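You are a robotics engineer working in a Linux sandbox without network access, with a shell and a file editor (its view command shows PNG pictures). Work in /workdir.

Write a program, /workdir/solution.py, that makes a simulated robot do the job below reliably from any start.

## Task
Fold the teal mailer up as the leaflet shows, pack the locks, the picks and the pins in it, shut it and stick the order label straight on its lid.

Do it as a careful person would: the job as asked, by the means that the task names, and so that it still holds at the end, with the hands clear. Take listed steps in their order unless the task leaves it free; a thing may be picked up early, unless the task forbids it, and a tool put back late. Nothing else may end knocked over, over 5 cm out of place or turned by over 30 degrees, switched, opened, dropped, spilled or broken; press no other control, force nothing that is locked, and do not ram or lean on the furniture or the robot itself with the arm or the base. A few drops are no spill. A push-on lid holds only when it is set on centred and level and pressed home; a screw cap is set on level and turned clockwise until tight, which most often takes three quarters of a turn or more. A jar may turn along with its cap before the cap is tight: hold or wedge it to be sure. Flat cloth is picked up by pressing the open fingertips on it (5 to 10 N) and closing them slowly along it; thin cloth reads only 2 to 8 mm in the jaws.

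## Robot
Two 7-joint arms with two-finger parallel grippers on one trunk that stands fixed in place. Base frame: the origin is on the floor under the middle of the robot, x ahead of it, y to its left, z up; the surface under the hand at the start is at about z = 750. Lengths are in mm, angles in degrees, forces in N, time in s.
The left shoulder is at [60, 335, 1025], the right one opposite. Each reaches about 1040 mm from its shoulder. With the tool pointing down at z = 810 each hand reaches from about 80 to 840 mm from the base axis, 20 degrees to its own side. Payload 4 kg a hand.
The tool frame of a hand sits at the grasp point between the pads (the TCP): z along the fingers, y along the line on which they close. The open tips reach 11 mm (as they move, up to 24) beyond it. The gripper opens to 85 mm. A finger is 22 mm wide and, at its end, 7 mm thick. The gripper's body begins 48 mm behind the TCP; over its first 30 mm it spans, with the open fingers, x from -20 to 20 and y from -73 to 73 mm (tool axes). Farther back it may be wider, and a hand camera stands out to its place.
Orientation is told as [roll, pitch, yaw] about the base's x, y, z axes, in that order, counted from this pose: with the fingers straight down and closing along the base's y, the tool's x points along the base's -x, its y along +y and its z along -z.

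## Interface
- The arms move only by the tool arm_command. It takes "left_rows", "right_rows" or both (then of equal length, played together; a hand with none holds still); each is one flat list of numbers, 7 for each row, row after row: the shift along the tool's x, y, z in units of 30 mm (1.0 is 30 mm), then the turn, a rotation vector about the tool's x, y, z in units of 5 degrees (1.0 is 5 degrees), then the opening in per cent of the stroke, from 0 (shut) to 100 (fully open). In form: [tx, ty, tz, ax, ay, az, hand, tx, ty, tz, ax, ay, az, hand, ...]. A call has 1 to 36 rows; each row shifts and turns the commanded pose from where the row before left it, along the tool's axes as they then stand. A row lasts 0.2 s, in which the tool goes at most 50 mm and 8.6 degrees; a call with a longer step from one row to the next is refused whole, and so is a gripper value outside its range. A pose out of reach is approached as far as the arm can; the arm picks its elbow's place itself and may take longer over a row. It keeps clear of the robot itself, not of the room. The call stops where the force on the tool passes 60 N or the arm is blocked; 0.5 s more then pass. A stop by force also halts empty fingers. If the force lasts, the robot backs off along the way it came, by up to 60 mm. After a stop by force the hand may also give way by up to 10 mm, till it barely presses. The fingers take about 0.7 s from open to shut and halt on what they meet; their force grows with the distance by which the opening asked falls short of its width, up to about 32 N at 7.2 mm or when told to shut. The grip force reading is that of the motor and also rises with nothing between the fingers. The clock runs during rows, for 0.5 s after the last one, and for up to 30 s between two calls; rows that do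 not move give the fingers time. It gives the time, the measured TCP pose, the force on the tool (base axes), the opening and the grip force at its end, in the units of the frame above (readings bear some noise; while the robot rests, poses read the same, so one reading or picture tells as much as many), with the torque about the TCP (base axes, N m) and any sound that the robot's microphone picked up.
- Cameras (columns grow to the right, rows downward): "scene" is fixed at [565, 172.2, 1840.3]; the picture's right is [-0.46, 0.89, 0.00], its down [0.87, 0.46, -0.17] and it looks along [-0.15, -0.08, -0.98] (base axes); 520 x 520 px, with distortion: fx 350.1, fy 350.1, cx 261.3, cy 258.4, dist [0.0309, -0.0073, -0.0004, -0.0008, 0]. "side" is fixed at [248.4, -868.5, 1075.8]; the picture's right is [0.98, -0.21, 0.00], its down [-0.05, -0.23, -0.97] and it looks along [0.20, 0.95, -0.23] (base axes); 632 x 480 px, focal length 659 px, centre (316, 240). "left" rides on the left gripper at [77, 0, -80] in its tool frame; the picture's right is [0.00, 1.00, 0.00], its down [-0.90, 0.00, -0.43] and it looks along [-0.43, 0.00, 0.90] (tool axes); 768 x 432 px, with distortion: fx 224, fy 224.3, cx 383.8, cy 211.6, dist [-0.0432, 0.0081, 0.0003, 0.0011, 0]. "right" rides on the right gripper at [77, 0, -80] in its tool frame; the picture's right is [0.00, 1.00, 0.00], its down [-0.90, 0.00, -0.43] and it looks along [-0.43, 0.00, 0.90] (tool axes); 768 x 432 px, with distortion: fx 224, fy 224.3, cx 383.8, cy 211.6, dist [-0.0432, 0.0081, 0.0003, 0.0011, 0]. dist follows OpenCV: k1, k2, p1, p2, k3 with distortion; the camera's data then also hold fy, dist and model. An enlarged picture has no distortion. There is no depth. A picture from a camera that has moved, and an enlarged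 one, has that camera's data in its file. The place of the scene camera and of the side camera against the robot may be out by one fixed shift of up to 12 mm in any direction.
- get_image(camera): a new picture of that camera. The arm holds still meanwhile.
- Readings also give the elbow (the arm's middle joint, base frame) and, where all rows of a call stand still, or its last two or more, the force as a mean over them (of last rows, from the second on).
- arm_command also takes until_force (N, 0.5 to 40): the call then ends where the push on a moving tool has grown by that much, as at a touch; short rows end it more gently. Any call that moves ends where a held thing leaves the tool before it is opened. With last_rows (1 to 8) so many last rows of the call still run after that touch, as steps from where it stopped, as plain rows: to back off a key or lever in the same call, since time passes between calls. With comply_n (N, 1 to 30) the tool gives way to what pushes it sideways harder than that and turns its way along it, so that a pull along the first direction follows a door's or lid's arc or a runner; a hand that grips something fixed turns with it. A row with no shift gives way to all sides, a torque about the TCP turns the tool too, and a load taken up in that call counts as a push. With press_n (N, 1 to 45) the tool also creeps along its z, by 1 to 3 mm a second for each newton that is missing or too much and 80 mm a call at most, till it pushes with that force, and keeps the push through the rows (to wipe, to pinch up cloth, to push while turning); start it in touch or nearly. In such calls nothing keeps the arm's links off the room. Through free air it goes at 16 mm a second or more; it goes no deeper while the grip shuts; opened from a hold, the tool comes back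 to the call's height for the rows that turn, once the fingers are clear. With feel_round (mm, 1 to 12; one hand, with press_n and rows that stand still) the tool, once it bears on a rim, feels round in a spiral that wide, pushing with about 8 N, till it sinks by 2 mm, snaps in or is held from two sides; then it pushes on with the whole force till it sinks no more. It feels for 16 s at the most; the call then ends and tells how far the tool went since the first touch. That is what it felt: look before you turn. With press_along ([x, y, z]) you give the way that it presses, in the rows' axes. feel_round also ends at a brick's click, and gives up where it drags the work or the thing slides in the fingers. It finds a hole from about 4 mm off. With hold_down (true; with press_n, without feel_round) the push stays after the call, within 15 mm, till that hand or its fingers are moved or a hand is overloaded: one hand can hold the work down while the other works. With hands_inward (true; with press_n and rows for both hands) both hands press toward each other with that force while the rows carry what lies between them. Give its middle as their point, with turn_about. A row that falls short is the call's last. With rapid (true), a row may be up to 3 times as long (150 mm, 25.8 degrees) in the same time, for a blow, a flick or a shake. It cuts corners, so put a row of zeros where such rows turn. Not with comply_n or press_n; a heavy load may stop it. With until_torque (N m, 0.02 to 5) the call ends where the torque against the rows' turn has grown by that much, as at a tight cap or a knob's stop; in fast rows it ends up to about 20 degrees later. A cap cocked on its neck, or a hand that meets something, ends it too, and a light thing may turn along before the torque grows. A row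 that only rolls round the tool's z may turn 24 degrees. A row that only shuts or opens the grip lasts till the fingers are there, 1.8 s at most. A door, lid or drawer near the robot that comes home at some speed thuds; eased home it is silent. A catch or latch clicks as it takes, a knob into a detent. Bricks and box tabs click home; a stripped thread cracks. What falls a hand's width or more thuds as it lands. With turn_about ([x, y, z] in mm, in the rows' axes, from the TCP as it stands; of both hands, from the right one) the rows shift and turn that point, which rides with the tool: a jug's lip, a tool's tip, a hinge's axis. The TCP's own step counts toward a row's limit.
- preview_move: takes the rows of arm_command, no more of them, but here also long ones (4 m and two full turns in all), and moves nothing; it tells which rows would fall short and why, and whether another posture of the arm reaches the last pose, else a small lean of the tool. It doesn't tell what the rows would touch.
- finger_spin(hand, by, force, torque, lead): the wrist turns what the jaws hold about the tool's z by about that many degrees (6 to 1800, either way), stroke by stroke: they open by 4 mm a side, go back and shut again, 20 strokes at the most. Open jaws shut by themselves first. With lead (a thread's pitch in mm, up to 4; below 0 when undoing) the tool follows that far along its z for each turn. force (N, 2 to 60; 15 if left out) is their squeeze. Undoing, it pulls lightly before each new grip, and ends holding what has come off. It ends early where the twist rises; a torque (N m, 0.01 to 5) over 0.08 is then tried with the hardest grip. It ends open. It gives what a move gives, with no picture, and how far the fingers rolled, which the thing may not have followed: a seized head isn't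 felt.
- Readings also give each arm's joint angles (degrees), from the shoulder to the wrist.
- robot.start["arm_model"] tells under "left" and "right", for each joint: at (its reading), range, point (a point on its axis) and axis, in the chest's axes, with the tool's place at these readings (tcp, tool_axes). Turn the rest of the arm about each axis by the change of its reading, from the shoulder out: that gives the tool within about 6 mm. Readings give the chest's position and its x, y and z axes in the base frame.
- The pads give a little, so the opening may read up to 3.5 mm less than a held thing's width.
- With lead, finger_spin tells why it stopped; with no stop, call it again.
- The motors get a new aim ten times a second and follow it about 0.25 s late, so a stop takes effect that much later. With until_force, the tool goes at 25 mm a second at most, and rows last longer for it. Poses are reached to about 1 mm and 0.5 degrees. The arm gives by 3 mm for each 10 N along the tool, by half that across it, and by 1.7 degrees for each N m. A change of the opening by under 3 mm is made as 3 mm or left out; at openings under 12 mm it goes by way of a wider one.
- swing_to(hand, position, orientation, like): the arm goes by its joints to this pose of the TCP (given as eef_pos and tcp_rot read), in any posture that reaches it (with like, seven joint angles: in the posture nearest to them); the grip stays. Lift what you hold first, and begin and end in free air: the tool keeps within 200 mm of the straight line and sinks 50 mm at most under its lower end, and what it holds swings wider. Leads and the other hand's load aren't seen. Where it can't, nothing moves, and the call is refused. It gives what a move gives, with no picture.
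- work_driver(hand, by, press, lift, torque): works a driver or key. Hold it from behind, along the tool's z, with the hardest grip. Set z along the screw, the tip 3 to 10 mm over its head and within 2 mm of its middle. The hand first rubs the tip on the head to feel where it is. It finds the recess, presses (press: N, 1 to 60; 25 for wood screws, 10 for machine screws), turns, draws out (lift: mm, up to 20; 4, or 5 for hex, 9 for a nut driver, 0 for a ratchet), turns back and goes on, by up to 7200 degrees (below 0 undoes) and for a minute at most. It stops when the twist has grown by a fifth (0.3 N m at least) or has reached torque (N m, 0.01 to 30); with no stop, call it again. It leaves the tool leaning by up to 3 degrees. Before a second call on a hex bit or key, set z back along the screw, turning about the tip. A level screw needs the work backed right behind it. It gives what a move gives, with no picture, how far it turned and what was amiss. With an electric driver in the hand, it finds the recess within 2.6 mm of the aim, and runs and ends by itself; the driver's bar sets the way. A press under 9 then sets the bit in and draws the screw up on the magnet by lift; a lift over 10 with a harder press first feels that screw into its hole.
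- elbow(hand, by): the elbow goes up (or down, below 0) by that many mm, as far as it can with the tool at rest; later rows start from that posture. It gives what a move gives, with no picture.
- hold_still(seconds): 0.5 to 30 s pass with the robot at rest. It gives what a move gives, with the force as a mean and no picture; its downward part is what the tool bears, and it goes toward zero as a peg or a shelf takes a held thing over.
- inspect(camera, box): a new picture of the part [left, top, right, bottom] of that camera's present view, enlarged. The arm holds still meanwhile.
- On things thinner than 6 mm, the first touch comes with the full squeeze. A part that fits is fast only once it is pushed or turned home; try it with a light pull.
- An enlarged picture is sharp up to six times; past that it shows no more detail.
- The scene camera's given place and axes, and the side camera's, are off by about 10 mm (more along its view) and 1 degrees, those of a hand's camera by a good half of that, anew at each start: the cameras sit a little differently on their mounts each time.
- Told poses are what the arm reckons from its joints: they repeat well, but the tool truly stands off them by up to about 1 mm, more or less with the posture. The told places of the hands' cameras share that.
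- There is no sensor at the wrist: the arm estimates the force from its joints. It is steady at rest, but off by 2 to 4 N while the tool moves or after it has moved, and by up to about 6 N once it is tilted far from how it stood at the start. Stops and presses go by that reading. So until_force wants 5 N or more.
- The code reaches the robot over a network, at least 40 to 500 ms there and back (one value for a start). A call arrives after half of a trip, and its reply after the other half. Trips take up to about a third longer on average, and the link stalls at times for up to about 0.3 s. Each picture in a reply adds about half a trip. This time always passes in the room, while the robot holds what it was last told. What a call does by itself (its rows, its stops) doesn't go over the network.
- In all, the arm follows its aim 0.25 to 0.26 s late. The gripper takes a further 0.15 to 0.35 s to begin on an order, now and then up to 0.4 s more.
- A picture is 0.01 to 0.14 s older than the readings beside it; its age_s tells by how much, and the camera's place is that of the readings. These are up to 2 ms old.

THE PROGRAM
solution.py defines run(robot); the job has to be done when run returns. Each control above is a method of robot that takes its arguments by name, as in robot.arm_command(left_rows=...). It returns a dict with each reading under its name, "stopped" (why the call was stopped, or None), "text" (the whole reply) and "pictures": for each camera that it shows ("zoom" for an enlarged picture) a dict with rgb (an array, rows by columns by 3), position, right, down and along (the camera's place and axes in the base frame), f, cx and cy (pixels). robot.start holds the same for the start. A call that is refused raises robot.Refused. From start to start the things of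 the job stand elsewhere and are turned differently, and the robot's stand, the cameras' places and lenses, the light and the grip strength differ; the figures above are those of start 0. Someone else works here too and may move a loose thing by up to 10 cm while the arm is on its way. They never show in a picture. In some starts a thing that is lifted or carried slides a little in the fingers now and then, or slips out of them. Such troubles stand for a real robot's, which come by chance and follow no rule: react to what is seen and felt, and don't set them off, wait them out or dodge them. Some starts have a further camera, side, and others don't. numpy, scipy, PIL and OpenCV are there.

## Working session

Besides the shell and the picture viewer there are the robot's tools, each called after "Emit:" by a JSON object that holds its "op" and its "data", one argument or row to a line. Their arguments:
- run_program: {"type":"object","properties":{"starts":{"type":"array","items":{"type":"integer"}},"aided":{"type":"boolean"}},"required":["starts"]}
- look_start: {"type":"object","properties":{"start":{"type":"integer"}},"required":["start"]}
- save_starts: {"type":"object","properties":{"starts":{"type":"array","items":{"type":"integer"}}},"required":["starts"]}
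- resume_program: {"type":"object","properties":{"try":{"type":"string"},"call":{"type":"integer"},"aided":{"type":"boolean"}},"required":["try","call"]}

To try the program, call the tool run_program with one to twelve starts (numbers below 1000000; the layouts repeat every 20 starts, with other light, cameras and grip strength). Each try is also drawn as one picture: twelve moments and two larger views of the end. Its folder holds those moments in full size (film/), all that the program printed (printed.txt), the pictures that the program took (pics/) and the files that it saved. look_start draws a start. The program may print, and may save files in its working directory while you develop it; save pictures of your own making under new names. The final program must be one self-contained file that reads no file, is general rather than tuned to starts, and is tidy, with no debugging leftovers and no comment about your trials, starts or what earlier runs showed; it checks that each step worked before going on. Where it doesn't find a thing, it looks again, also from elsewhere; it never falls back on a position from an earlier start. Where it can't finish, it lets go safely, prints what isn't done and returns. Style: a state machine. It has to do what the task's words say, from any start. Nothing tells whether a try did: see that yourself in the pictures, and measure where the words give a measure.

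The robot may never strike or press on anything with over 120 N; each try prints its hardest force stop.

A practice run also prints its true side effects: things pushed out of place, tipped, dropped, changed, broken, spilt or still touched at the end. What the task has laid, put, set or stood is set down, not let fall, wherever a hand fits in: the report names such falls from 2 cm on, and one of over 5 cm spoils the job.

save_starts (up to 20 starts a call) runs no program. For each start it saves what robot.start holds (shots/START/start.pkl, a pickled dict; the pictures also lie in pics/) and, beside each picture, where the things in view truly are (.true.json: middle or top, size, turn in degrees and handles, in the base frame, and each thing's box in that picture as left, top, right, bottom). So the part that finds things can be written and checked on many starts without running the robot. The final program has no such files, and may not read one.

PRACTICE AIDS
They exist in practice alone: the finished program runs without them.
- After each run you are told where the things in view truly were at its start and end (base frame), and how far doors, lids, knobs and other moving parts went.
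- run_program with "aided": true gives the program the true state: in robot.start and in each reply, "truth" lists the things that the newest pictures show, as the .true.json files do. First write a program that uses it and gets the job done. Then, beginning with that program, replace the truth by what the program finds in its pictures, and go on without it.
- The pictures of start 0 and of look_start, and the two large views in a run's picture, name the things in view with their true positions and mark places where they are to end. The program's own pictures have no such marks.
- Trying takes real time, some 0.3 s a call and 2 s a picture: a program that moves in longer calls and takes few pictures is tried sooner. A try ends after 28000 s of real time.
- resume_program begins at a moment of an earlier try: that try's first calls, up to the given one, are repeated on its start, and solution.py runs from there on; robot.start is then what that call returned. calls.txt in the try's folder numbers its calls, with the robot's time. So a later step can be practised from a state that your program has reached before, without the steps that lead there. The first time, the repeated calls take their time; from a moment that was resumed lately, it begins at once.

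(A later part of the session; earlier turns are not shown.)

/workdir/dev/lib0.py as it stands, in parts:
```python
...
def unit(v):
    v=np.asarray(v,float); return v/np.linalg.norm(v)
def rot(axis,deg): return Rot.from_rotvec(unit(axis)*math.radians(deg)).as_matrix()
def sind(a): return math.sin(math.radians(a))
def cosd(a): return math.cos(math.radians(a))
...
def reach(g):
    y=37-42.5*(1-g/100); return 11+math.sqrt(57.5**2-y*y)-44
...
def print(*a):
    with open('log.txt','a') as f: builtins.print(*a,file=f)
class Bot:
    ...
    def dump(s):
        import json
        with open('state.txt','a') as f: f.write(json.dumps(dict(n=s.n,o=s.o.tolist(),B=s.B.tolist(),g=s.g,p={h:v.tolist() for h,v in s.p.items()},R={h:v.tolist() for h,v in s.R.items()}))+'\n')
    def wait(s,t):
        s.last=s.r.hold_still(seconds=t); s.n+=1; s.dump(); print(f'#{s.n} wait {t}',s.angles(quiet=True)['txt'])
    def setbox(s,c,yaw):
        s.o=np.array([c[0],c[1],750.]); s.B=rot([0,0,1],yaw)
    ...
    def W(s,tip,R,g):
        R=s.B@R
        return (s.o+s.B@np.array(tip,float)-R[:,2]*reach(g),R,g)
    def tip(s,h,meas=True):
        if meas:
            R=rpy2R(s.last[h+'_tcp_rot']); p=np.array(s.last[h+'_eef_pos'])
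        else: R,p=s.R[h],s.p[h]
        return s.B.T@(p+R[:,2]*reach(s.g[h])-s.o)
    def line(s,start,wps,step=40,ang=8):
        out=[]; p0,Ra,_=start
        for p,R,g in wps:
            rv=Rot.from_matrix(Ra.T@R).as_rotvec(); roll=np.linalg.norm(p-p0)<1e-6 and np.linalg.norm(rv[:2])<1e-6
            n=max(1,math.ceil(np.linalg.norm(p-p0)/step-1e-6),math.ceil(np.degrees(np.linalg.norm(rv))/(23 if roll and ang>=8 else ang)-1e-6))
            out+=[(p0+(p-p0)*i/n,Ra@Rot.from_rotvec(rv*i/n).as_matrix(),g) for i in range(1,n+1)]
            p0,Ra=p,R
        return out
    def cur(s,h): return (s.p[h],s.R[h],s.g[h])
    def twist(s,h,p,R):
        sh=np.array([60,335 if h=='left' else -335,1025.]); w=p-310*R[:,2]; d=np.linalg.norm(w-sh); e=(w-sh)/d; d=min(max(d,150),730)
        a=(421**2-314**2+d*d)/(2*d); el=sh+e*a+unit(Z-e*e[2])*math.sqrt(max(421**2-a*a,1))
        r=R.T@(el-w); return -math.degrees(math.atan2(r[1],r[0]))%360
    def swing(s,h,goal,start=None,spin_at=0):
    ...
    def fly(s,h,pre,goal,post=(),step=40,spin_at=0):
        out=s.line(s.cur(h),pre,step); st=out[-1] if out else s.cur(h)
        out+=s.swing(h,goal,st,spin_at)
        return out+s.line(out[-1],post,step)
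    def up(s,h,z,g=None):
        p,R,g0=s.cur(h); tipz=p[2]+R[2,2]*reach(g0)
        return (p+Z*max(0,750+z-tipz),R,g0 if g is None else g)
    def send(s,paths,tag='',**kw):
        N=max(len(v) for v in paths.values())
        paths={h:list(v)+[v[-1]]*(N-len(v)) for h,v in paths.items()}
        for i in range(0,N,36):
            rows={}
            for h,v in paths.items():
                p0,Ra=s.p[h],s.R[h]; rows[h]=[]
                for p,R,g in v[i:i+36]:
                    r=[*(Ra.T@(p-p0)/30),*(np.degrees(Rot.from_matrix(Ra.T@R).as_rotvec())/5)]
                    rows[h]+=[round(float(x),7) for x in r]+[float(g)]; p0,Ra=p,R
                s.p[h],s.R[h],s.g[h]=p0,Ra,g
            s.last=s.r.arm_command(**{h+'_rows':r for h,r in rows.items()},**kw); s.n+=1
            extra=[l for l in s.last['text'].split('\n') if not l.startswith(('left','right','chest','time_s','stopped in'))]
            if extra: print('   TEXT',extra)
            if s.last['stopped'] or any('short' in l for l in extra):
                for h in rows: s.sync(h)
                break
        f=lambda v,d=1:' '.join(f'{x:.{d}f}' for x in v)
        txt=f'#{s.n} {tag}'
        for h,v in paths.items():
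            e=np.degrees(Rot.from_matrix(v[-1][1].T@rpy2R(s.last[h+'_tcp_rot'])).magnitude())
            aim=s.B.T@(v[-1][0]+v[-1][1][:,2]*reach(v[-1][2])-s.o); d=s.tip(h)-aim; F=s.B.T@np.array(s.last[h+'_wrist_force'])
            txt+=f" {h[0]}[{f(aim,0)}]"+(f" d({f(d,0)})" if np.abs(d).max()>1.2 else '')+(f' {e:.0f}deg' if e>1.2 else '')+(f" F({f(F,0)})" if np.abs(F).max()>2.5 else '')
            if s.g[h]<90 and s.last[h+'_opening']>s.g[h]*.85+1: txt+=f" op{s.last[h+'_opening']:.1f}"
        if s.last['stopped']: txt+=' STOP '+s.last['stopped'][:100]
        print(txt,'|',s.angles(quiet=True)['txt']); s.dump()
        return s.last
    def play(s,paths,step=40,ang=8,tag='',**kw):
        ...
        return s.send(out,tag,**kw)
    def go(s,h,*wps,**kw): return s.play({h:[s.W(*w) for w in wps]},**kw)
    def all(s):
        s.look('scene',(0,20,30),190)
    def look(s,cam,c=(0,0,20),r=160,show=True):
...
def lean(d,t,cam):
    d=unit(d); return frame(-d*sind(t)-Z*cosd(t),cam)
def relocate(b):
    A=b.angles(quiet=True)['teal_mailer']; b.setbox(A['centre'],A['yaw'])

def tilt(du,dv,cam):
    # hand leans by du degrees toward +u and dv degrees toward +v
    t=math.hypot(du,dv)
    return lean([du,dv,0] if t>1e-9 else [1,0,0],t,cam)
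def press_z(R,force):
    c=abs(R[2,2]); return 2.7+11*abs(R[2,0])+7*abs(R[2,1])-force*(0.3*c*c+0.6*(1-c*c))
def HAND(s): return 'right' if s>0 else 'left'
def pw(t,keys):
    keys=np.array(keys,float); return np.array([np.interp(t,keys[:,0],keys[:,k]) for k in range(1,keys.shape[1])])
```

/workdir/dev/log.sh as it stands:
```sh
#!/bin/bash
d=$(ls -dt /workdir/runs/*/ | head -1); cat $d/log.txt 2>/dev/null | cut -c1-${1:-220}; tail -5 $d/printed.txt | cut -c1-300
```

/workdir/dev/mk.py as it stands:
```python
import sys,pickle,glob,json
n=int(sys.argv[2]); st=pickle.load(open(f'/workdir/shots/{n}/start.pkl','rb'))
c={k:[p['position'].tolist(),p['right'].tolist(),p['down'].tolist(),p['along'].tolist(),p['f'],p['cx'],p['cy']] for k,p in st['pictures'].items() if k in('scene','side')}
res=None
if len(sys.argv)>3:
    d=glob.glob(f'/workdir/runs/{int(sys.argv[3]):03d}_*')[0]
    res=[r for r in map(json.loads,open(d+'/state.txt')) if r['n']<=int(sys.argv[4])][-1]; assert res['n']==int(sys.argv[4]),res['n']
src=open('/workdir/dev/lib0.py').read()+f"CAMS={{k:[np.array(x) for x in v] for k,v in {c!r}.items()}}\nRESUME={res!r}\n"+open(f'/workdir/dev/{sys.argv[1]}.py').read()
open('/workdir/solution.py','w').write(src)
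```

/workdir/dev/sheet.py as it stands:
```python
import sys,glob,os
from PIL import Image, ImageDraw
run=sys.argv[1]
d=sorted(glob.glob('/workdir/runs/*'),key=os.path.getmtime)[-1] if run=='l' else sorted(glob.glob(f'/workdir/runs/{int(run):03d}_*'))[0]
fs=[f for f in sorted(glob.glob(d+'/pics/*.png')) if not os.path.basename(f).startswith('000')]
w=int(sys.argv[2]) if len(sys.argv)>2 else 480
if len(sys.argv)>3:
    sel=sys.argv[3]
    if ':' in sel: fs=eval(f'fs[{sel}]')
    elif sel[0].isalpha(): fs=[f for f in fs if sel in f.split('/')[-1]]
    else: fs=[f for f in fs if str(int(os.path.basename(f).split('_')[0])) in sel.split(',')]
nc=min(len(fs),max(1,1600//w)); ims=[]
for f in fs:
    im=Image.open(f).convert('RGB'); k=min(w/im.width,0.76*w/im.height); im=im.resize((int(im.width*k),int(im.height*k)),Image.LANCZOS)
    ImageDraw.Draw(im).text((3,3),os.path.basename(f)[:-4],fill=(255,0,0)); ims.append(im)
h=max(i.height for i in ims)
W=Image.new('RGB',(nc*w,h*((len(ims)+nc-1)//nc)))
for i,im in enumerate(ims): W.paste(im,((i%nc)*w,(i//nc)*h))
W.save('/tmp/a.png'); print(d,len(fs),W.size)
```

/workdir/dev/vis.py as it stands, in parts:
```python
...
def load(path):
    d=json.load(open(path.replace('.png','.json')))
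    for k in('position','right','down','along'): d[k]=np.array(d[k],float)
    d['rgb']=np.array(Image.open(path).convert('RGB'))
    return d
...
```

Emit:
{"op": "resume_program", "data": {
  "try": "015_start0",
  "call": 9,
  "aided": true
}}

```text
start 0: the program ran to its end; ended at 63 s after 21 calls; force stops 0; side effects: none; picture: runs/016_start0/film.png
truly, at the start (base frame, mm): teal mailer middle [387.0, 94.0, 751.0], turned -90.0 degrees; locks middle [470.0, 456.0, 767.0], turned -99.0 degrees; teal mailer inside top [391.0, 94.0, 753.0], turned -90.0 degrees; picks middle [333.0, 484.0, 767.0], turned -97.0 degrees; pins middle [401.0, 470.0, 767.0], turned -106.0 degrees; order label middle [396.0, -253.0, 825.0], turned -89.0 degrees; goods board middle [401.0, 470.0, 754.0], turned -102.0 degrees; teal mailer right outer wall middle [387.0, -22.0, 751.0], turned to -0.0 degrees (shut 90.0, open 0.0); parcel middle [592.0, 620.0, 785.0], turned -90.0 degrees; teal mailer right front ear middle [310.0, -13.0, 751.0], turned to -0.0 degrees (shut 90.0, open 0.0); teal mailer right wall top middle [387.0, -53.0, 751.0], turned to -0.0 degrees (shut 90.0, open 0.0); teal mailer front wall middle [308.0, 94.0, 751.0], turned to 0.0 degrees (shut 90.0, open 0.0); teal mailer right back ear middle [465.0, -13.0, 751.0], turned to 0.0 degrees (shut 90.0, open 0.0); teal mailer back wall middle [466.0, 94.0, 751.0], turned to -0.0 degrees (shut 90.0, open 0.0); teal mailer right inner wall middle [387.0, -83.0, 751.0], turned to -0.0 degrees (shut 90.0, open 0.0); label cassette middle [620.0, 420.0, 774.0], turned -90.0 degrees
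truly, at the end (base frame, mm): teal mailer middle [388.0, 95.0, 752.0], turned -90.0 degrees; locks middle [470.0, 456.0, 767.0], turned -99.0 degrees; teal mailer inside top [392.0, 95.0, 753.0], turned -90.0 degrees; picks middle [333.0, 484.0, 767.0], turned -97.0 degrees; pins middle [401.0, 470.0, 767.0], turned -106.0 degrees; order label middle [396.0, -253.0, 825.0], turned -89.0 degrees; teal mailer right inner wall middle [388.0, -82.0, 751.0], turned to 0.1 degrees (shut 90.0, open 0.0); teal mailer right wall top middle [388.0, -52.0, 752.0], turned to -0.1 degrees (shut 90.0, open 0.0); teal mailer right outer wall middle [388.0, -21.0, 752.0], turned to -0.0 degrees (shut 90.0, open 0.0); teal mailer right front ear middle [330.0, -13.0, 777.0], turned to 0.0 degrees (shut 90.0, open 0.0); teal mailer right back ear middle [466.0, -12.0, 752.0], turned to 0.0 degrees (shut 90.0, open 0.0); label feeder middle [446.0, -252.0, 787.0], turned -89.0 degrees; teal mailer right lid wing middle [545.0, -2.0, 752.0], turned to 0.0 degrees (shut 90.0, open 0.0); teal mailer front wall middle [330.0, 95.0, 778.0], turned to 75.5 degrees (shut 90.0, open 0.0); teal mailer back wall middle [467.0, 95.0, 752.0], turned to -0.0 degrees (shut 90.0, open 0.0); teal mailer lid middle [544.0, 95.0, 752.0], turned to 0.0 degrees (shut 90.0, open 0.0)
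truly, parts that move: teal mailer right outer wall turns from 90 (shut) to 0 (open) degrees: -0 at the start, -0 to -0 on the way, -0 at the end; teal mailer right front ear turns from 90 (shut) to 0 (open) degrees: -0 at the start, -0 to -0 on the way, 0 at the end; teal mailer right wall top turns from 90 (shut) to 0 (open) degrees: -0 at the start, -0.1 to -0 on the way, -0.1 at the end; teal mailer front wall turns from 90 (shut) to 0 (open) degrees: 0 at the start, 0 to 131.2 on the way, 75.5 at the end; teal mailer right back ear turns from 90 (shut) to 0 (open) degrees: 0 at the start, 0 to 0 on the way, 0 at the end; teal mailer back wall turns from 90 (shut) to 0 (open) degrees: -0 at the start, -0 to -0 on the way, -0 at the end; teal mailer right inner wall turns from 90 (shut) to 0 (open) degrees: -0 at the start, -0 to 0.1 on the way, 0.1 at the end; teal mailer left inner wall turns from 90 (shut) to 0 (open) degrees: -0 at the start, -0 to -0 on the way, -0 at the end
```

```bash
cd /workdir; dev/log.sh
```

```text
#10  l[-300 0 250] d(0 0 1) | box(0,0,2) -0deg front=76
#11  r[-45 -5 12] d(-0 0 2) | 
#12  r[-45 -5 0] d(-0 0 2) F(2 -2 4) | box(0,0,1) -0deg
     [-45.3  -4.6   2.5] [ 1.8 -2.   3.5] [0.32, -0.04, -0.04]
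#13  r[-45 -5 -4] d(-0 0 6) F(4 -3 9) | 
     [-45.3  -4.6   2.4] [ 4.2 -3.2  8.6] [0.27, -0.01, -0.04]
#14  r[-45 -5 -8] d(-0 0 10) F(7 -5 16) | 
     [-45.3  -4.6   2.2] [ 6.6 -4.7 15.6] [0.23, 0.02, -0.05]
#15  r[-45 -5 12] | box(0,0,2) -0deg
#16  r[-45 -5 0] d(-0 0 5) F(4 -3 9) | box(-1,1,1) -0deg
     [-45.1  -4.7   5.1] [ 3.8 -3.3  8.7] [0.17, -0.26, -0.17]
#17  r[-45 -5 -4] d(-0 0 9) F(7 -5 15) | 
     [-45.2  -4.6   4.9] [ 6.6 -5.1 14.9] [0.12, -0.21, -0.13]
#18  r[-45 -5 -8] d(-0 0 13) F(8 -7 22) | 
     [-45.3  -4.6   4.8] [ 8.2 -7.3 21.8] [0.11, -0.12, -0.14]
#19  r[-45 180 12] | box(0,0,2) -0deg
#20  r[-45 180 0] d(1 0 2) F(1 -2 4) | box(0,1,2) -0deg
     [-44.2 180.1   2.5] [ 0.7 -1.7  3.7] [-0.09, -0.03, -0.06]
#21  r[-45 180 -4] d(1 0 6) F(2 -4 9) | box(-1,1,2) -0deg
     [-44.4 180.4   2.4] [ 2.3 -3.5  8.7] [-0.15, 0.01, -0.06]
#22  r[-45 180 -8] d(0 1 10) F(3 -5 13) | 
     [-44.7 180.6   2.3] [ 3.4 -4.7 12.9] [-0.18, 0.04, -0.07]
#23  r[180 0 12] | 
#24  r[180 0 0] d(0 0 2) F(1 -1 4) | 
     [180.4   0.3   2.5] [ 0.6 -0.6  3.8] [0.08, 0.13, -0.09]
#25  r[180 0 -4] d(0 0 6) F(2 -2 12) | box(-1,1,1) -0deg
     [180.4   0.3   2.3] [ 1.9 -2.4 11.9] [0.03, 0.17, -0.07]
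#26  r[180 0 -8] d(0 0 10) F(3 -4 21) | box(-1,1,2) -0deg
     [180.4   0.3   2.2] [ 3.5 -4.1 21. ] [0.01, 0.22, -0.1]
#27  r[180 0 5] | 
#28  r[180 0 5] d(-0 1 -3) F(5 -4 29) | 
time_s: 60.3
left_eef_pos: [386.6, 393.7, 1025.4]
left_tcp_rot: [0.1, 0.0, -90.0]
left_wrist_force: [-0.7, -1.1, 1.2]
left_mean force: [-0.67, -1.06, 1.18]
left_wrist_torque: [-0.12, 0.07, 0.01]
left_opening: 0.0
left_finger_force: 25.8
left_joint angles: [-15.1, 5.3, -4.2, 105.0, 0.4, 69.6, -79.2]
left_elbow: [96.2, 345.0, 1444.1]
right_eef_pos: [387.8, -85.9, 776.2]
right_tcp_rot: [0.1, -0.2, -0
#29 wait 1 
     [179.9   0.9   2. ] [ 5.  -4.4 29.2]
#30  r[180 0 25] d(-0 0 -16) | 
```

```bash
cd /workdir; python3 - <<'E'
s=open('dev/lib0.py').read()
s=s.replace("R={h:v.tolist() for h,v in s.R.items()}))","R={h:v.tolist() for h,v in s.R.items()},m={k:list(map(float,s.last[k])) for k in s.last if k.endswith(('eef_pos','tcp_rot','joint angles','wrist_force','wrist_torque'))}))")
s+='''
def kinematics(m,q):
    R=np.eye(3); t=np.zeros(3); P=[];A=[]
    for p,a,d in zip(m['point'],m['axis'],np.array(q)-m['at']):
        p=R@p+t; a=R@unit(a); P.append(p);A.append(a); Q=rot(a,d); R=Q@R; t=Q@(t-p)+p
    return np.array(P)+[0,0,1025],np.array(A),R@m['tcp']+t+[0,0,1025],R@np.array(m['tool_axes']).T
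'''
open('dev/lib0.py','w').write(s)
s=open('dev/mk.py').read()
s=s.replace('RESUME={res!r}\\n"','RESUME={res!r}\\nARM={st[\'arm_model\']!r}\\n"')
open('dev/mk.py','w').write(s)
E
cat > dev/e6.py <<'E'
def run(robot):
    b=Bot(robot)
    b.send({'left':b.fly('left',[],b.W([-300,0,250],tilt(0,0,[-1,0,0]),0))})
    for (u,v),H in (((-45,-5),tilt(0,0,[0,-1,0])),((0,0),tilt(35,-15,[0,-1,0])),((-45,180),tilt(0,0,[0,-1,0])),((180,0),tilt(-10,10,[0,-1,0]))):
        b.send({'right':b.fly('right',[b.up('right',90)],b.W([u,v,90],H,0),[b.W([u,v,16],H,0)])})
        b.wait(.5)
        z=press_z(H,0)
        for d in ((0,0,-6),(0,0,-14),(6,0,-14),(6,-6,-14),(0,-6,-14)):
            b.go('right',([u+d[0],v+d[1],z+d[2]],H,0),([u+d[0],v+d[1],z+d[2]],H,0),step=6)
    b.go('right',([u,v,25],H,0))
E
python3 dev/mk.py e6 0 15 9
```

```text
(no output)
```

Emit:
{"op": "resume_program", "data": {
  "try": "015_start0",
  "call": 9
}}

```text
start 0: the program ran to its end; ended at 89 s after 30 calls; force stops 0; side effects: none; picture: runs/017_start0/film.png
truly, at the start (base frame, mm): teal mailer middle [387.0, 94.0, 751.0], turned -90.0 degrees; locks middle [470.0, 456.0, 767.0], turned -99.0 degrees; teal mailer inside top [391.0, 94.0, 753.0], turned -90.0 degrees; picks middle [333.0, 484.0, 767.0], turned -97.0 degrees; pins middle [401.0, 470.0, 767.0], turned -106.0 degrees; order label middle [396.0, -253.0, 825.0], turned -89.0 degrees; goods board middle [401.0, 470.0, 754.0], turned -102.0 degrees; teal mailer right outer wall middle [387.0, -22.0, 751.0], turned to -0.0 degrees (shut 90.0, open 0.0); parcel middle [592.0, 620.0, 785.0], turned -90.0 degrees; teal mailer right front ear middle [310.0, -13.0, 751.0], turned to -0.0 degrees (shut 90.0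, open 0.0); teal mailer right wall top middle [387.0, -53.0, 751.0], turned to -0.0 degrees (shut 90.0, open 0.0); teal mailer front wall middle [308.0, 94.0, 751.0], turned to 0.0 degrees (shut 90.0, open 0.0); teal mailer right back ear middle [465.0, -13.0, 751.0], turned to 0.0 degrees (shut 90.0, open 0.0); teal mailer back wall middle [466.0, 94.0, 751.0], turned to -0.0 degrees (shut 90.0, open 0.0); teal mailer right inner wall middle [387.0, -83.0, 751.0], turned to -0.0 degrees (shut 90.0, open 0.0); label cassette middle [620.0, 420.0, 774.0], turned -90.0 degrees
truly, at the end (base frame, mm): teal mailer middle [379.0, 92.0, 752.0], turned -90.0 degrees; locks middle [470.0, 456.0, 767.0], turned -99.0 degrees; teal mailer inside top [383.0, 92.0, 753.0], turned -90.0 degrees; picks middle [333.0, 484.0, 767.0], turned -97.0 degrees; pins middle [401.0, 470.0, 767.0], turned -106.0 degrees; order label middle [396.0, -253.0, 825.0], turned -89.0 degrees; teal mailer right inner wall middle [379.0, -85.0, 751.0], turned to 0.1 degrees (shut 90.0, open 0.0); teal mailer right wall top middle [379.0, -55.0, 752.0], turned to -0.1 degrees (shut 90.0, open 0.0); teal mailer right outer wall middle [379.0, -24.0, 752.0], turned to 0.0 degrees (shut 90.0, open 0.0); teal mailer right front ear middle [321.0, -15.0, 777.0], turned to 0.0 degrees (shut 90.0, open 0.0); teal mailer right back ear middle [456.0, -16.0, 752.0], turned to 0.0 degrees (shut 90.0, open 0.0); teal mailer right lid wing middle [536.0, -6.0, 752.0], turned to 0.0 degrees (shut 90.0, open 0.0); label feeder middle [446.0, -252.0, 787.0], turned -89.0 degrees; teal mailer front wall middle [321.0, 92.0, 778.0], turned to 75.4 degrees (shut 90.0, open 0.0); teal mailer back wall middle [459.0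, 91.0, 752.0], turned to -0.0 degrees (shut 90.0, open 0.0); teal mailer lid middle [536.0, 91.0, 752.0], turned to 0.0 degrees (shut 90.0, open 0.0)
truly, parts that move: teal mailer right outer wall turns from 90 (shut) to 0 (open) degrees: -0 at the start, -0 to -0 on the way, 0 at the end; teal mailer right front ear turns from 90 (shut) to 0 (open) degrees: -0 at the start, -0 to -0 on the way, 0 at the end; teal mailer right wall top turns from 90 (shut) to 0 (open) degrees: -0 at the start, -0.1 to -0 on the way, -0.1 at the end; teal mailer front wall turns from 90 (shut) to 0 (open) degrees: 0 at the start, 0 to 75.5 on the way, 75.4 at the end; teal mailer right back ear turns from 90 (shut) to 0 (open) degrees: 0 at the start, 0 to 0 on the way, 0 at the end; teal mailer back wall turns from 90 (shut) to 0 (open) degrees: -0 at the start, -0 to -0 on the way, -0 at the end; teal mailer right inner wall turns from 90 (shut) to 0 (open) degrees: -0 at the start, -0 to 0.1 on the way, 0.1 at the end; teal mailer left front ear turns from 90 (shut) to 0 (open) degrees: 0 at the start, 0 to 0 on the way, 0 at the end
```

```bash
cd /workdir; cat > dev/fitk.py <<'E'
import json,glob,pickle,sys,numpy as np
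g={'RESUME':None}; exec(open('/workdir/dev/lib0.py').read(),g); Rot=g['Rot']
ARM=pickle.load(open('/workdir/shots/0/start.pkl','rb'))['arm_model']
from scipy.optimize import nnls
A=[];y=[];info=[]
for run in sys.argv[1:]:
  for r in map(json.loads,open(glob.glob(f'/workdir/runs/{int(run):03d}_*')[0]+'/state.txt')):
    for h in('left','right'):
        m=r['m']; F=np.array(m[h+'_wrist_force']); T=np.array(m[h+'_wrist_torque'])
        if np.linalg.norm(F)<7: continue
        P,Ax,p,R=g['kinematics'](ARM[h],m[h+'_joint angles'])
        p=np.array(m[h+'_eef_pos']); Rm=g['rpy2R'](m[h+'_tcp_rot'])
        Jv=np.cross(Ax,p-P)/1000
        T=np.cross(Rm[:,2]*0.024,F)
        tau=Jv@F+Ax@T
        d=(p-r['p'][h]); w=Rot.from_matrix(Rm@np.array(r['R'][h]).T).as_rotvec()
        A.append(np.vstack([(Jv*tau[:,None]).T*1000,(Ax*tau[:,None]).T*100])); y.append(np.r_[d,w*100]); info.append((r['n'],h,F))
A=np.array(A);y=np.array(y); M=A.reshape(-1,7)
for name,S in (('free',np.eye(7)),('two',np.array([[1,1,1,1,0,0,0],[0,0,0,0,1,1,1]]).T)):
    c=S@nnls(M@S,y.ravel())[0]; print(name,1/np.maximum(c,1e-9),'rms',np.sqrt(((A@c-y)**2).mean(0)))
for a,yy,i in zip(A,y,info): print(i,yy,a@c)
E
python3 dev/fitk.py 17
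```

```text
free [2.2e+03 4.6e+02 1.0e+03 1.0e+09 1.8e+02 3.4e+02 4.1e+00] rms [0.9 2.1 1.9 0.6 0.5 0.3]
two [620.8 620.8 620.8 620.8 624.  624.  624. ] rms [1.2 2.7 3.2 0.6 0.5 0.4]
(13, 'right', array([-3.1, -3. ,  9.8])) [ 0.3  0.4  5.7  0.2  0.2 -0. ] [-0.3  1.6  4.1  0.5 -0.2  0.1]
(14, 'right', array([-5.7, -6.9, 21.6])) [ 0.3  0.4 13.5  0.2  0.2 -0. ] [ 0.6  3.   9.2  1.  -0.6  0.1]
(15, 'right', array([-4.6,  2.2, 19.5])) [ 0.3  6.1 13.5  1.7 -0.2  0.2] [-0.4  9.7 11.7  2.3 -0.9  0.6]
(16, 'right', array([ 3. ,  3.8, 17.8])) [ 6.   6.  13.5  1.9 -1.   0. ] [ 6.6  9.1 13.3  2.7 -1.9 -0. ]
(17, 'right', array([ 1.9, -4. , 20. ])) [ 6.1  0.3 13.5  0.9 -0.9  0. ] [ 7.4  3.5 11.3  1.6 -1.6 -0.5]
(21, 'right', array([-5.3, -3.1, 15.4])) [-0.1  0.7 10.6  1.4 -0.1  0.1] [-0.1  4.7  6.4  1.3 -0.6  0.5]
(22, 'right', array([-5. ,  4.2, 14.4])) [-0.1  6.4 10.6  2.2 -0.2  0.7] [-1.4  9.9  8.8  2.2 -0.8  1.3]
(23, 'right', array([ 2. ,  3.3, 13.2])) [ 4.8  4.5 10.3  2.1 -0.9 -0.2] [ 4.9  7.5  9.6  2.2 -1.4  0.2]
(24, 'right', array([ 1.2, -4.5, 16.1])) [ 4.8 -1.3 10.3  1.1 -0.8 -0.6] [ 6.3  2.6  8.   1.5 -1.2 -0.6]
(28, 'right', array([-4.7, -3.7, 16.3])) [ 0.5  1.  13.4  0.2 -0.3 -0.2] [ 2.7  3.6 11.9  1.2 -1.1  0.1]
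(29, 'right', array([-2.2,  5.5, 12.8])) [ 0.4  6.6 13.5  1.6 -0.7  0. ] [ 0.2 10.6 12.9  2.2 -1.3  0.8]
(30, 'right', array([ 2.5,  4. , 12.2])) [ 4.6  4.1 13.5  1.4 -1.4 -0.3] [ 4.9  7.1 13.4  2.  -1.9  0.2]
(31, 'right', array([ 0.3, -4. , 14.5])) [ 4.6 -1.6 13.4 -0.  -1.  -0.3] [ 6.7  0.7 11.8  1.  -1.6 -0.3]
(34, 'right', array([-0.7, -1.5,  7. ])) [-0.2  0.3  4.5  0.1 -0.2 -0.1] [ 0.7 -0.2  1.7  0.1 -0.2 -0.1]
(35, 'right', array([-4.9, -3. , 24.9])) [-0.2  0.3 12.1  0.1 -0.3 -0.3] [ 0.7  1.   6.1  0.5 -0.5  0. ]
(36, 'right', array([-3.7,  5.4, 22.3])) [-0.3  5.9 12.1  1.4 -0.7  0.2] [ 1.3  7.   6.8  1.5 -1.   0.6]
(37, 'right', array([ 3.7,  4.4, 20.6])) [ 5.4  5.9 12.1  1.6 -2.   0.2] [ 6.7  6.3  7.6  1.7 -1.9  0.2]
(38, 'right', array([ 4.7, -3. , 20.7])) [ 5.5  0.2 12.1  0.4 -1.7 -0.3] [ 7.3  0.7  6.7  0.8 -1.7 -0.5]
```

```bash
cd /workdir; cat > dev/fitk.py <<'E'
import json,glob,pickle,sys,numpy as np
g={'RESUME':None}; exec(open('/workdir/dev/lib0.py').read(),g); Rot=g['Rot']
ARM=pickle.load(open('/workdir/shots/0/start.pkl','rb'))['arm_model']
from scipy.optimize import nnls
A=[];y=[];info=[]
for run in sys.argv[1:]:
  base={h:(np.zeros(3),np.zeros(3)) for h in('left','right')}
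  for r in map(json.loads,open(glob.glob(f'/workdir/runs/{int(run):03d}_*')[0]+'/state.txt')):
    for h in('left','right'):
        m=r['m']; F=np.array(m[h+'_wrist_force']); T=np.array(m[h+'_wrist_torque'])
        P,Ax,p0,R=g['kinematics'](ARM[h],m[h+'_joint angles'])
        p=np.array(m[h+'_eef_pos']); Rm=g['rpy2R'](m[h+'_tcp_rot'])
        d=(p-r['p'][h]); w=Rot.from_matrix(Rm@np.array(r['R'][h]).T).as_rotvec()
        if np.linalg.norm(d)<1.5: base[h]=(F,T); continue
        F=F-base[h][0]; T=T-base[h][1]
        Jv=np.cross(Ax,p-P)/1000
        tau=Jv@F+Ax@T; z=Rm[:,2]
        ex=np.array([np.r_[z*(z@F),0,0,0],np.r_[F-z*(z@F),0,0,0],np.r_[0,0,0,T*1.745]]).T
        A.append(np.hstack([np.vstack([(Jv*tau[:,None]).T*1000,(Ax*tau[:,None]).T*100]),ex])); y.append(np.r_[d,w*100]); info.append((r['n'],h,F,np.linalg.norm(p-p0).round(1)))
A=np.array(A);y=np.array(y); M=A.reshape(-1,10)
two=np.zeros((10,5)); two[:4,0]=1; two[4:7,1]=1; two[7,2]=two[8,3]=two[9,4]=1
for name,S in (('free',np.eye(10)),('two',two)):
    c=S@nnls(M@S,y.ravel())[0]; print(name,(1/np.maximum(c[:7],1e-5)).round().tolist(),c[7:].round(2).tolist(),'rms',np.sqrt(((A@c-y)**2).mean(0)))
for a,yy,i in list(zip(A,y,info))[::3]: print(i,yy,a@c)
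E
python3 dev/fitk.py 17
```

```text
free [3804.0, 897.0, 634.0, 1357.0, 289.0, 348.0, 874.0] [0.34, 0.1, 0.1] rms [0.5 0.5 0.8 0.1 0.4 0.2]
two [1028.0, 1028.0, 1028.0, 1028.0, 357.0, 357.0, 357.0] [0.37, 0.1, 0.11] rms [0.6 0.5 0.8 0.2 0.4 0.2]
(13, 'left', array([0., 0., 0.]), np.float64(0.5)) [-0.2 -0.8  1.3  0.   0.3 -0. ] [-0.  0. -0.  0.  0. -0.]
(14, 'right', array([-4.7, -7. , 21.2]), np.float64(0.7)) [ 0.3  0.4 13.5  0.2  0.2 -0. ] [-0.2 -0.5 13.5  0.2 -0.2 -0.1]
(17, 'right', array([ 2.9, -4.1, 19.6]), np.float64(0.5)) [ 6.1  0.3 13.5  0.9 -0.9  0. ] [ 5.7  1.  14.1  0.8 -1.2 -0.2]
(22, 'right', array([-2.6,  4. , 14.3]), np.float64(0.9)) [-0.1  6.4 10.6  2.2 -0.2  0.7] [-0.5  6.1 10.2  2.1 -0.6  0.6]
(25, 'right', array([0.2, 0.8, 0.4]), np.float64(0.0)) [-0.1  0.1  1.6 -0.  -0.5 -0.2] [ 0.   0.7  0.6  0.1 -0.1  0.1]
(29, 'right', array([ 0. ,  4.6, 12.8]), np.float64(1.2)) [ 0.4  6.6 13.5  1.6 -0.7  0. ] [ 1.3  6.5 12.6  1.5 -0.8  0.2]
(33, 'right', array([ 0. , -0.1, -0.1]), np.float64(0.5)) [-0.3  0.   1.7  0.1  0.  -0.1] [-0.  -0.1 -0.1 -0.   0.  -0. ]
(36, 'right', array([-3.6,  6. , 22.1]), np.float64(0.5)) [-0.3  5.9 12.1  1.4 -0.7  0.2] [ 0.4  6.3 12.3  1.  -0.3  0.2]
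```

```bash
cd /workdir; python3 - <<'E'
s=open('dev/lib0.py').read()
s=s.replace("""    def twist(s,h,p,R):
        sh=np.array([60,335 if h=='left' else -335,1025.]); w=p-310*R[:,2]; d=np.linalg.norm(w-sh); e=(w-sh)/d; d=min(max(d,150),730)
        a=(421**2-314**2+d*d)/(2*d); el=sh+e*a+unit(Z-e*e[2])*math.sqrt(max(421**2-a*a,1))
""","""    def limb(s,h,p,R):
        sh=np.array([60,335 if h=='left' else -335,1025.]); w=p-310*R[:,2]; d=np.linalg.norm(w-sh); e=(w-sh)/d; d=min(max(d,150),730)
        a=(421**2-314**2+d*d)/(2*d)
        return sh,sh+e*a+unit(Z-e*e[2])*math.sqrt(max(421**2-a*a,1)),w
    def P(s,h,tip,R,g=0,push=None):
        p,R,g=s.W(tip,R,g)
        if push is None: return p,R,g
        F=s.B@np.array(push,float); sh,el,w=s.limb(h,p,R); z=R[:,2]; t=p+z*reach(g)
        n=unit(np.cross(el-sh,w-el)); m=unit(np.cross(w-el,z)+1e-6*n)
        d=0.35*z*(z@F)+0.12*(F-z*(z@F)); turn=np.zeros(3)
        for at,ax,k in ((sh,Z,1030),(sh,n,1030),(sh,unit(el-sh),1030),(el,n,1030),(w,unit(w-el),360),(w,m,360)):
            a=ax*(ax@np.cross(t-at,F))/1000/k; turn+=a; d+=np.cross(a,p-at)
        return p+d,Rot.from_rotvec(turn).as_matrix()@R,g
    def twist(s,h,p,R):
        sh,el,w=s.limb(h,p,R)
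""")
s=s.replace("def go(s,h,*wps,**kw): return s.play({h:[s.W(*w) for w in wps]},**kw)","""def go(s,h,*wps,**kw): return s.play({h:[s.P(h,*w) for w in wps]},**kw)
    def two(s,paths,**kw): return s.play({h:[s.P(h,*w) for w in v] for h,v in paths.items()},**kw)
    def path(s,h,over=None,to=(),slow=(),lift=None,spin_at=0):
        out=s.line(s.cur(h),[s.up(h,lift)]) if lift else []
        last=lambda:out[-1] if out else s.cur(h)
        if over is not None: out+=s.swing(h,s.P(h,*over),last(),spin_at)
        out+=s.line(last(),[s.P(h,*w) for w in to])
        return out+s.line(last(),[s.P(h,*w) for w in slow],7)""")
s=s.replace("""aim=s.B.T@(v[-1][0]+v[-1][1][:,2]*reach(v[-1][2])-s.o); d=s.tip(h)-aim;""","""aim=s.B.T@(v[-1][0]+v[-1][1][:,2]*reach(v[-1][2])-s.o); d=s.tip(h)-aim; aim=s.tip(h);""")
s=s.replace("""(f" d({f(d,0)})" if np.abs(d).max()>1.2 else '')+(f' {e:.0f}deg' if e>1.2 else '')""","""(f" d{np.linalg.norm(d):.0f}" if np.linalg.norm(d)>2.5 else '')+(f' {e:.0f}deg' if e>2.5 else '')""")
s=s.replace("return 2.7+11*abs(R[2,0])+7*abs(R[2,1])-force*(0.3*c*c+0.6*(1-c*c))","return 2.6+11*abs(R[2,0])+7*abs(R[2,1])").replace("def press_z(R,force):","def press_z(R):")
open('dev/lib0.py','w').write(s)
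E
cat > dev/st.py <<'E'
def front(b):
    RL=tilt(-40,0,[-1,0,0]); RR=tilt(0,1,[0,-1,0]); z=press_z(RL)
    b.send({'left':b.path('left',([-150,0,200],RL)),'right':b.path('right',([60,-120,200],RR))})
    b.send({'left':b.path('left',None,[([30,-5,20],RL)],[([30,-5,z],RL,0,[0,0,-35])]),
            'right':b.path('right',None,[([22,-124,25],RR)],[([22,-124,0],RR,0,[0,0,-2])])})
    F=13
    b.two({'left':[([30,-5,z],RL,0,[0,0,-35]),([30,-5,z],RL,0,[0,-F,-35])],'right':[([22,-117.5,0],RR,0,[0,0,-2])]+[([22,-62.5-55*cosd(a)-1.4*sind(a),53*sind(a)],RR,0,[0,F,pw(a,[(0,-2),(3,4),(20,2),(45,-3)])[0]]) for a in range(0,46,3)]},step=4,tag='lift')
    b.two({'left':[([30,-5,z],RL,0,[0,0,-15]),([30,-5,20],RL),([0,32,20],RL),([0,32,z],RL),([0,32,z],RL,0,[0,-3,-30])],'right':[([22,-125,38],RR),([22,-125,5],RR)]},step=10)
    def at(a):
        if a<=90: return ([22,-51.5-11-1.4-55*cosd(a),max(5,55*sind(a)-15)],RR,0)
        return ([22,-51.5-11-1.4*sind(a)-42*cosd(a),1.4-1.4*cosd(a)+42*sind(a)],RR,0)
    b.go('right',*[at(a) for a in range(15,136,8)],step=10,tag='over')
    b.wait(4)
    b.go('right',*[at(a) for a in range(125,54,-10)],([22,-110,90],RR,0),step=14)
    b.go('left',([0,32,20],RL,0),([-100,32,150],RL,0))
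def back(b):
    H=tilt(12,-15,[0,-1,0]); hp=np.array([-45,-12,press_z(H)])
    n=unit([-0.33,0.944,0]); RL=lean(n,-1,n); e=np.array([-97,194.5,0])
    b.send({'left':b.path('left',(e+n*17+Z*120,RL),[(e+n*17+Z*20,RL)],[(e+n*17,RL,0,[0,0,-3])]),'right':b.path('right',(hp+Z*100,H),[(hp+Z*15,H)],[(hp,H,0,[0,0,-35])])})
    b.all()
    F=9
    def arc(a): return ([-97,107+87.5*cosd(a)+1.4*sind(a),85*sind(a)]+n*11,RL,0,-n*F+Z*pw(a,[(0,-3),(3,1),(20,0),(45,-3)])[0])
    b.two({'left':[(e+n*11,RL,0,[0,0,-3])]+[arc(a) for a in range(0,21,2)],'right':[(hp,H,0,[0,0,-35]),(hp,H,0,n*F-Z*35)]},step=4,tag='lift')
    b.go('left',*[arc(a) for a in range(23,42,3)],step=6,tag='41')
    b.look('side',(0,100,50),170)
    # tip u v z lean twist
    keys=[(-97,172,60,5,17),(-96,155,70,15,13),(-92,135,78,28,8),(-85,115,78,40,4),(-78,98,65,50,0),(-74,78,42,55,0)]
    way=[([u,v,z],tilt(-ln,0,[-sind(tw),cosd(tw),0])) for u,v,z,ln,tw in keys]
    def wall(a): return ([-74,51.5+11+1.4*sind(a)+42*cosd(a),1.4-1.4*cosd(a)+42*sind(a)],tilt(-55,0,[0,1,0]),0)
    for seg in (way[:2],way[2:4],way[4:]):
        b.two({'left':seg,'right':[(hp,H,0,[0,3,-35])]},step=10)
    b.look('side',(0,60,80),170)
    b.go('left',*[wall(a) for a in (90,100,110)],step=8,tag='110')
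    b.go('left',*[wall(a) for a in (118,126,134)],step=8,tag='134')
    b.look('side',(0,30,80),170); b.all()
    b.wait(4)
    b.go('left',*[wall(a) for a in (120,105,90,70)],([-180,100,60],tilt(-55,0,[0,1,0]),0),step=12)
    b.look('side',(0,30,80),170)
E
cat > dev/e5.py <<'E'
def run(robot):
    b=Bot(robot); b.setbox([387,94],-90)
    front(b); b.all(); relocate(b); back(b)
E
sed -i "s|+open(f'/workdir/dev/{sys.argv\[1\]}.py').read()|+open('/workdir/dev/st.py').read()+open(f'/workdir/dev/{sys.argv[1]}.py').read()|" dev/mk.py; python3 dev/mk.py e5 0; python3 -m py_compile solution.py
```

```text
(no output)
```

Emit:
{"op": "run_program", "data": {
  "starts": [0],
  "aided": true
}}

```text
start 0: the program ran to its end; ended at 63 s after 25 calls; force stops 0; side effects: order box is still touched; order box flap is still touched; picture: runs/018_start0/film.png
truly, at the start (base frame, mm): teal mailer middle [387.0, 94.0, 751.0], turned -90.0 degrees; locks middle [470.0, 456.0, 767.0], turned -99.0 degrees; teal mailer inside top [391.0, 94.0, 753.0], turned -90.0 degrees; picks middle [333.0, 484.0, 767.0], turned -97.0 degrees; pins middle [401.0, 470.0, 767.0], turned -106.0 degrees; order label middle [396.0, -253.0, 825.0], turned -89.0 degrees; goods board middle [401.0, 470.0, 754.0], turned -102.0 degrees; teal mailer right outer wall middle [387.0, -22.0, 751.0], turned to -0.0 degrees (shut 90.0, open 0.0); parcel middle [592.0, 620.0, 785.0], turned -90.0 degrees; teal mailer right front ear middle [310.0, -13.0, 751.0], turned to -0.0 degrees (shut 90.0, open 0.0); teal mailer right wall top middle [387.0, -53.0, 751.0], turned to -0.0 degrees (shut 90.0, open 0.0); teal mailer front wall middle [308.0, 94.0, 751.0], turned to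 0.0 degrees (shut 90.0, open 0.0); teal mailer right back ear middle [465.0, -13.0, 751.0], turned to 0.0 degrees (shut 90.0, open 0.0); teal mailer back wall middle [466.0, 94.0, 751.0], turned to -0.0 degrees (shut 90.0, open 0.0); teal mailer right inner wall middle [387.0, -83.0, 751.0], turned to -0.0 degrees (shut 90.0, open 0.0); label cassette middle [620.0, 420.0, 774.0], turned -90.0 degrees
truly, at the end (base frame, mm): teal mailer middle [386.0, 95.0, 751.0], turned -90.0 degrees; locks middle [470.0, 456.0, 767.0], turned -99.0 degrees; teal mailer inside top [390.0, 95.0, 753.0], turned -90.0 degrees; picks middle [333.0, 484.0, 767.0], turned -97.0 degrees; pins middle [401.0, 470.0, 767.0], turned -106.0 degrees; order label middle [396.0, -253.0, 825.0], turned -89.0 degrees; teal mailer front wall middle [328.0, 95.0, 778.0], turned to 75.9 degrees (shut 90.0, open 0.0); teal mailer left front ear middle [328.0, 202.0, 777.0], turned to 0.0 degrees (shut 90.0, open 0.0); teal mailer tuck flap middle [400.0, 95.0, 841.0], turned to -48.3 degrees (shut 90.0, open 0.0); teal mailer left outer wall middle [386.0, 211.0, 752.0], turned to 0.0 degrees (shut 90.0, open 0.0); teal mailer lid middle [447.0, 95.0, 793.0], turned to 132.7 degrees (shut 90.0, open 0.0); teal mailer left lid wing middle [446.0, 192.0, 793.0], turned to -0.5 degrees (shut 90.0, open 0.0); teal mailer back wall middle [464.0, 95.0, 760.0], turned to 17.0 degrees (shut 90.0, open 0.0); teal mailer left back ear middle [462.0, 203.0, 759.0], turned to 0.0 degrees (shut 90.0, open 0.0); teal mailer left wall top middle [386.0, 242.0, 752.0], turned to -0.0 degrees (shut 90.0, open 0.0); teal mailer left inner wall middle [385.0, 272.0, 752.0], turned to -0.0 degrees (shut 90.0, open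 0.0)
truly, parts that move: teal mailer right outer wall turns from 90 (shut) to 0 (open) degrees: -0 at the start, -0 to -0 on the way, 0 at the end; teal mailer right front ear turns from 90 (shut) to 0 (open) degrees: -0 at the start, -0 to -0 on the way, 0 at the end; teal mailer right wall top turns from 90 (shut) to 0 (open) degrees: -0 at the start, -0 to -0 on the way, -0 at the end; teal mailer front wall turns from 90 (shut) to 0 (open) degrees: 0 at the start, 0 to 131.8 on the way, 75.9 at the end; teal mailer right back ear turns from 90 (shut) to 0 (open) degrees: 0 at the start, 0 to 0 on the way, 0 at the end; teal mailer back wall turns from 90 (shut) to 0 (open) degrees: -0 at the start, -0 to 42.8 on the way, 17 at the end; teal mailer right inner wall turns from 90 (shut) to 0 (open) degrees: -0 at the start, -0 to -0 on the way, -0 at the end; teal mailer left inner wall turns from 90 (shut) to 0 (open) degrees: -0 at the start, -0 to -0 on the way, -0 at the end
```

```bash
cd /workdir; dev/log.sh; python3 dev/sheet.py l 520 2:
```

```text
#1  l[-150 1 199] r[60 -120 200] | box(0,0,1) -0deg
#2  l[29 -5 9] d19 F(-2 5 49) r[22 -124 -0] | 
#3 lift l[29 -5 9] d23 F(-1 16 49) r[23 -102 39] d9 F(4 -14 6) | front=45
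#4  l[-0 33 9] d17 F(1 4 39) r[22 -125 6] | front=18
#5 over r[22 -36 34] d3 F(-0 -4 2) | front=132
#6 wait 4 
#7  r[22 -110 91] | front=76
#8  l[-100 33 150] | box(-1,-1,2) -0deg
#10  l[-103 210 -0] F(3 -1 4) r[-41 -14 5] d24 F(4 -4 38) | box(0,0,1) -0deg
#12 lift l[-101 200 29] d8 F(-3 9 1) r[-41 -14 5] d22 F(8 -12 38) | Llid_wing=5 back=7 lid=7
#13 41 l[-101 184 56] d8 F(0 9 4) | Llid_wing=12 back=0 lid=37
#15  l[-100 161 75] d9 F(-3 7 8) r[-41 -14 5] d24 F(3 -7 37) | Llid_wing=6 lid=59
#16  l[-85 116 79] F(-0 3 3) r[-41 -13 5] d24 F(4 -7 37) | Llid_wing=4 back=9 lid=82
#17  l[-75 79 45] d3 F(1 5 8) r[-41 -13 5] d24 F(3 -7 37) | Llid_wing=-1 back=0 lid=135 tuck_flap=-1
#18    Llid_wing=-2
#19 110 l[-76 65 48] d17 F(5 26 14) | Llid_wing=-4 back=13 lid=138 tuck_flap=-13
#20 134 l[-75 43 45] d15 F(0 14 32) | Llid_wing=-6 back=43 lid=139 tuck_flap=-85
#23 wait 4 tuck_flap=-86
#24  l[-180 101 60] F(1 -0 4) | Llid_wing=0 back=17 lid=133 tuck_flap=-48
/workdir/runs/018_start0 5 (1560, 790)
```

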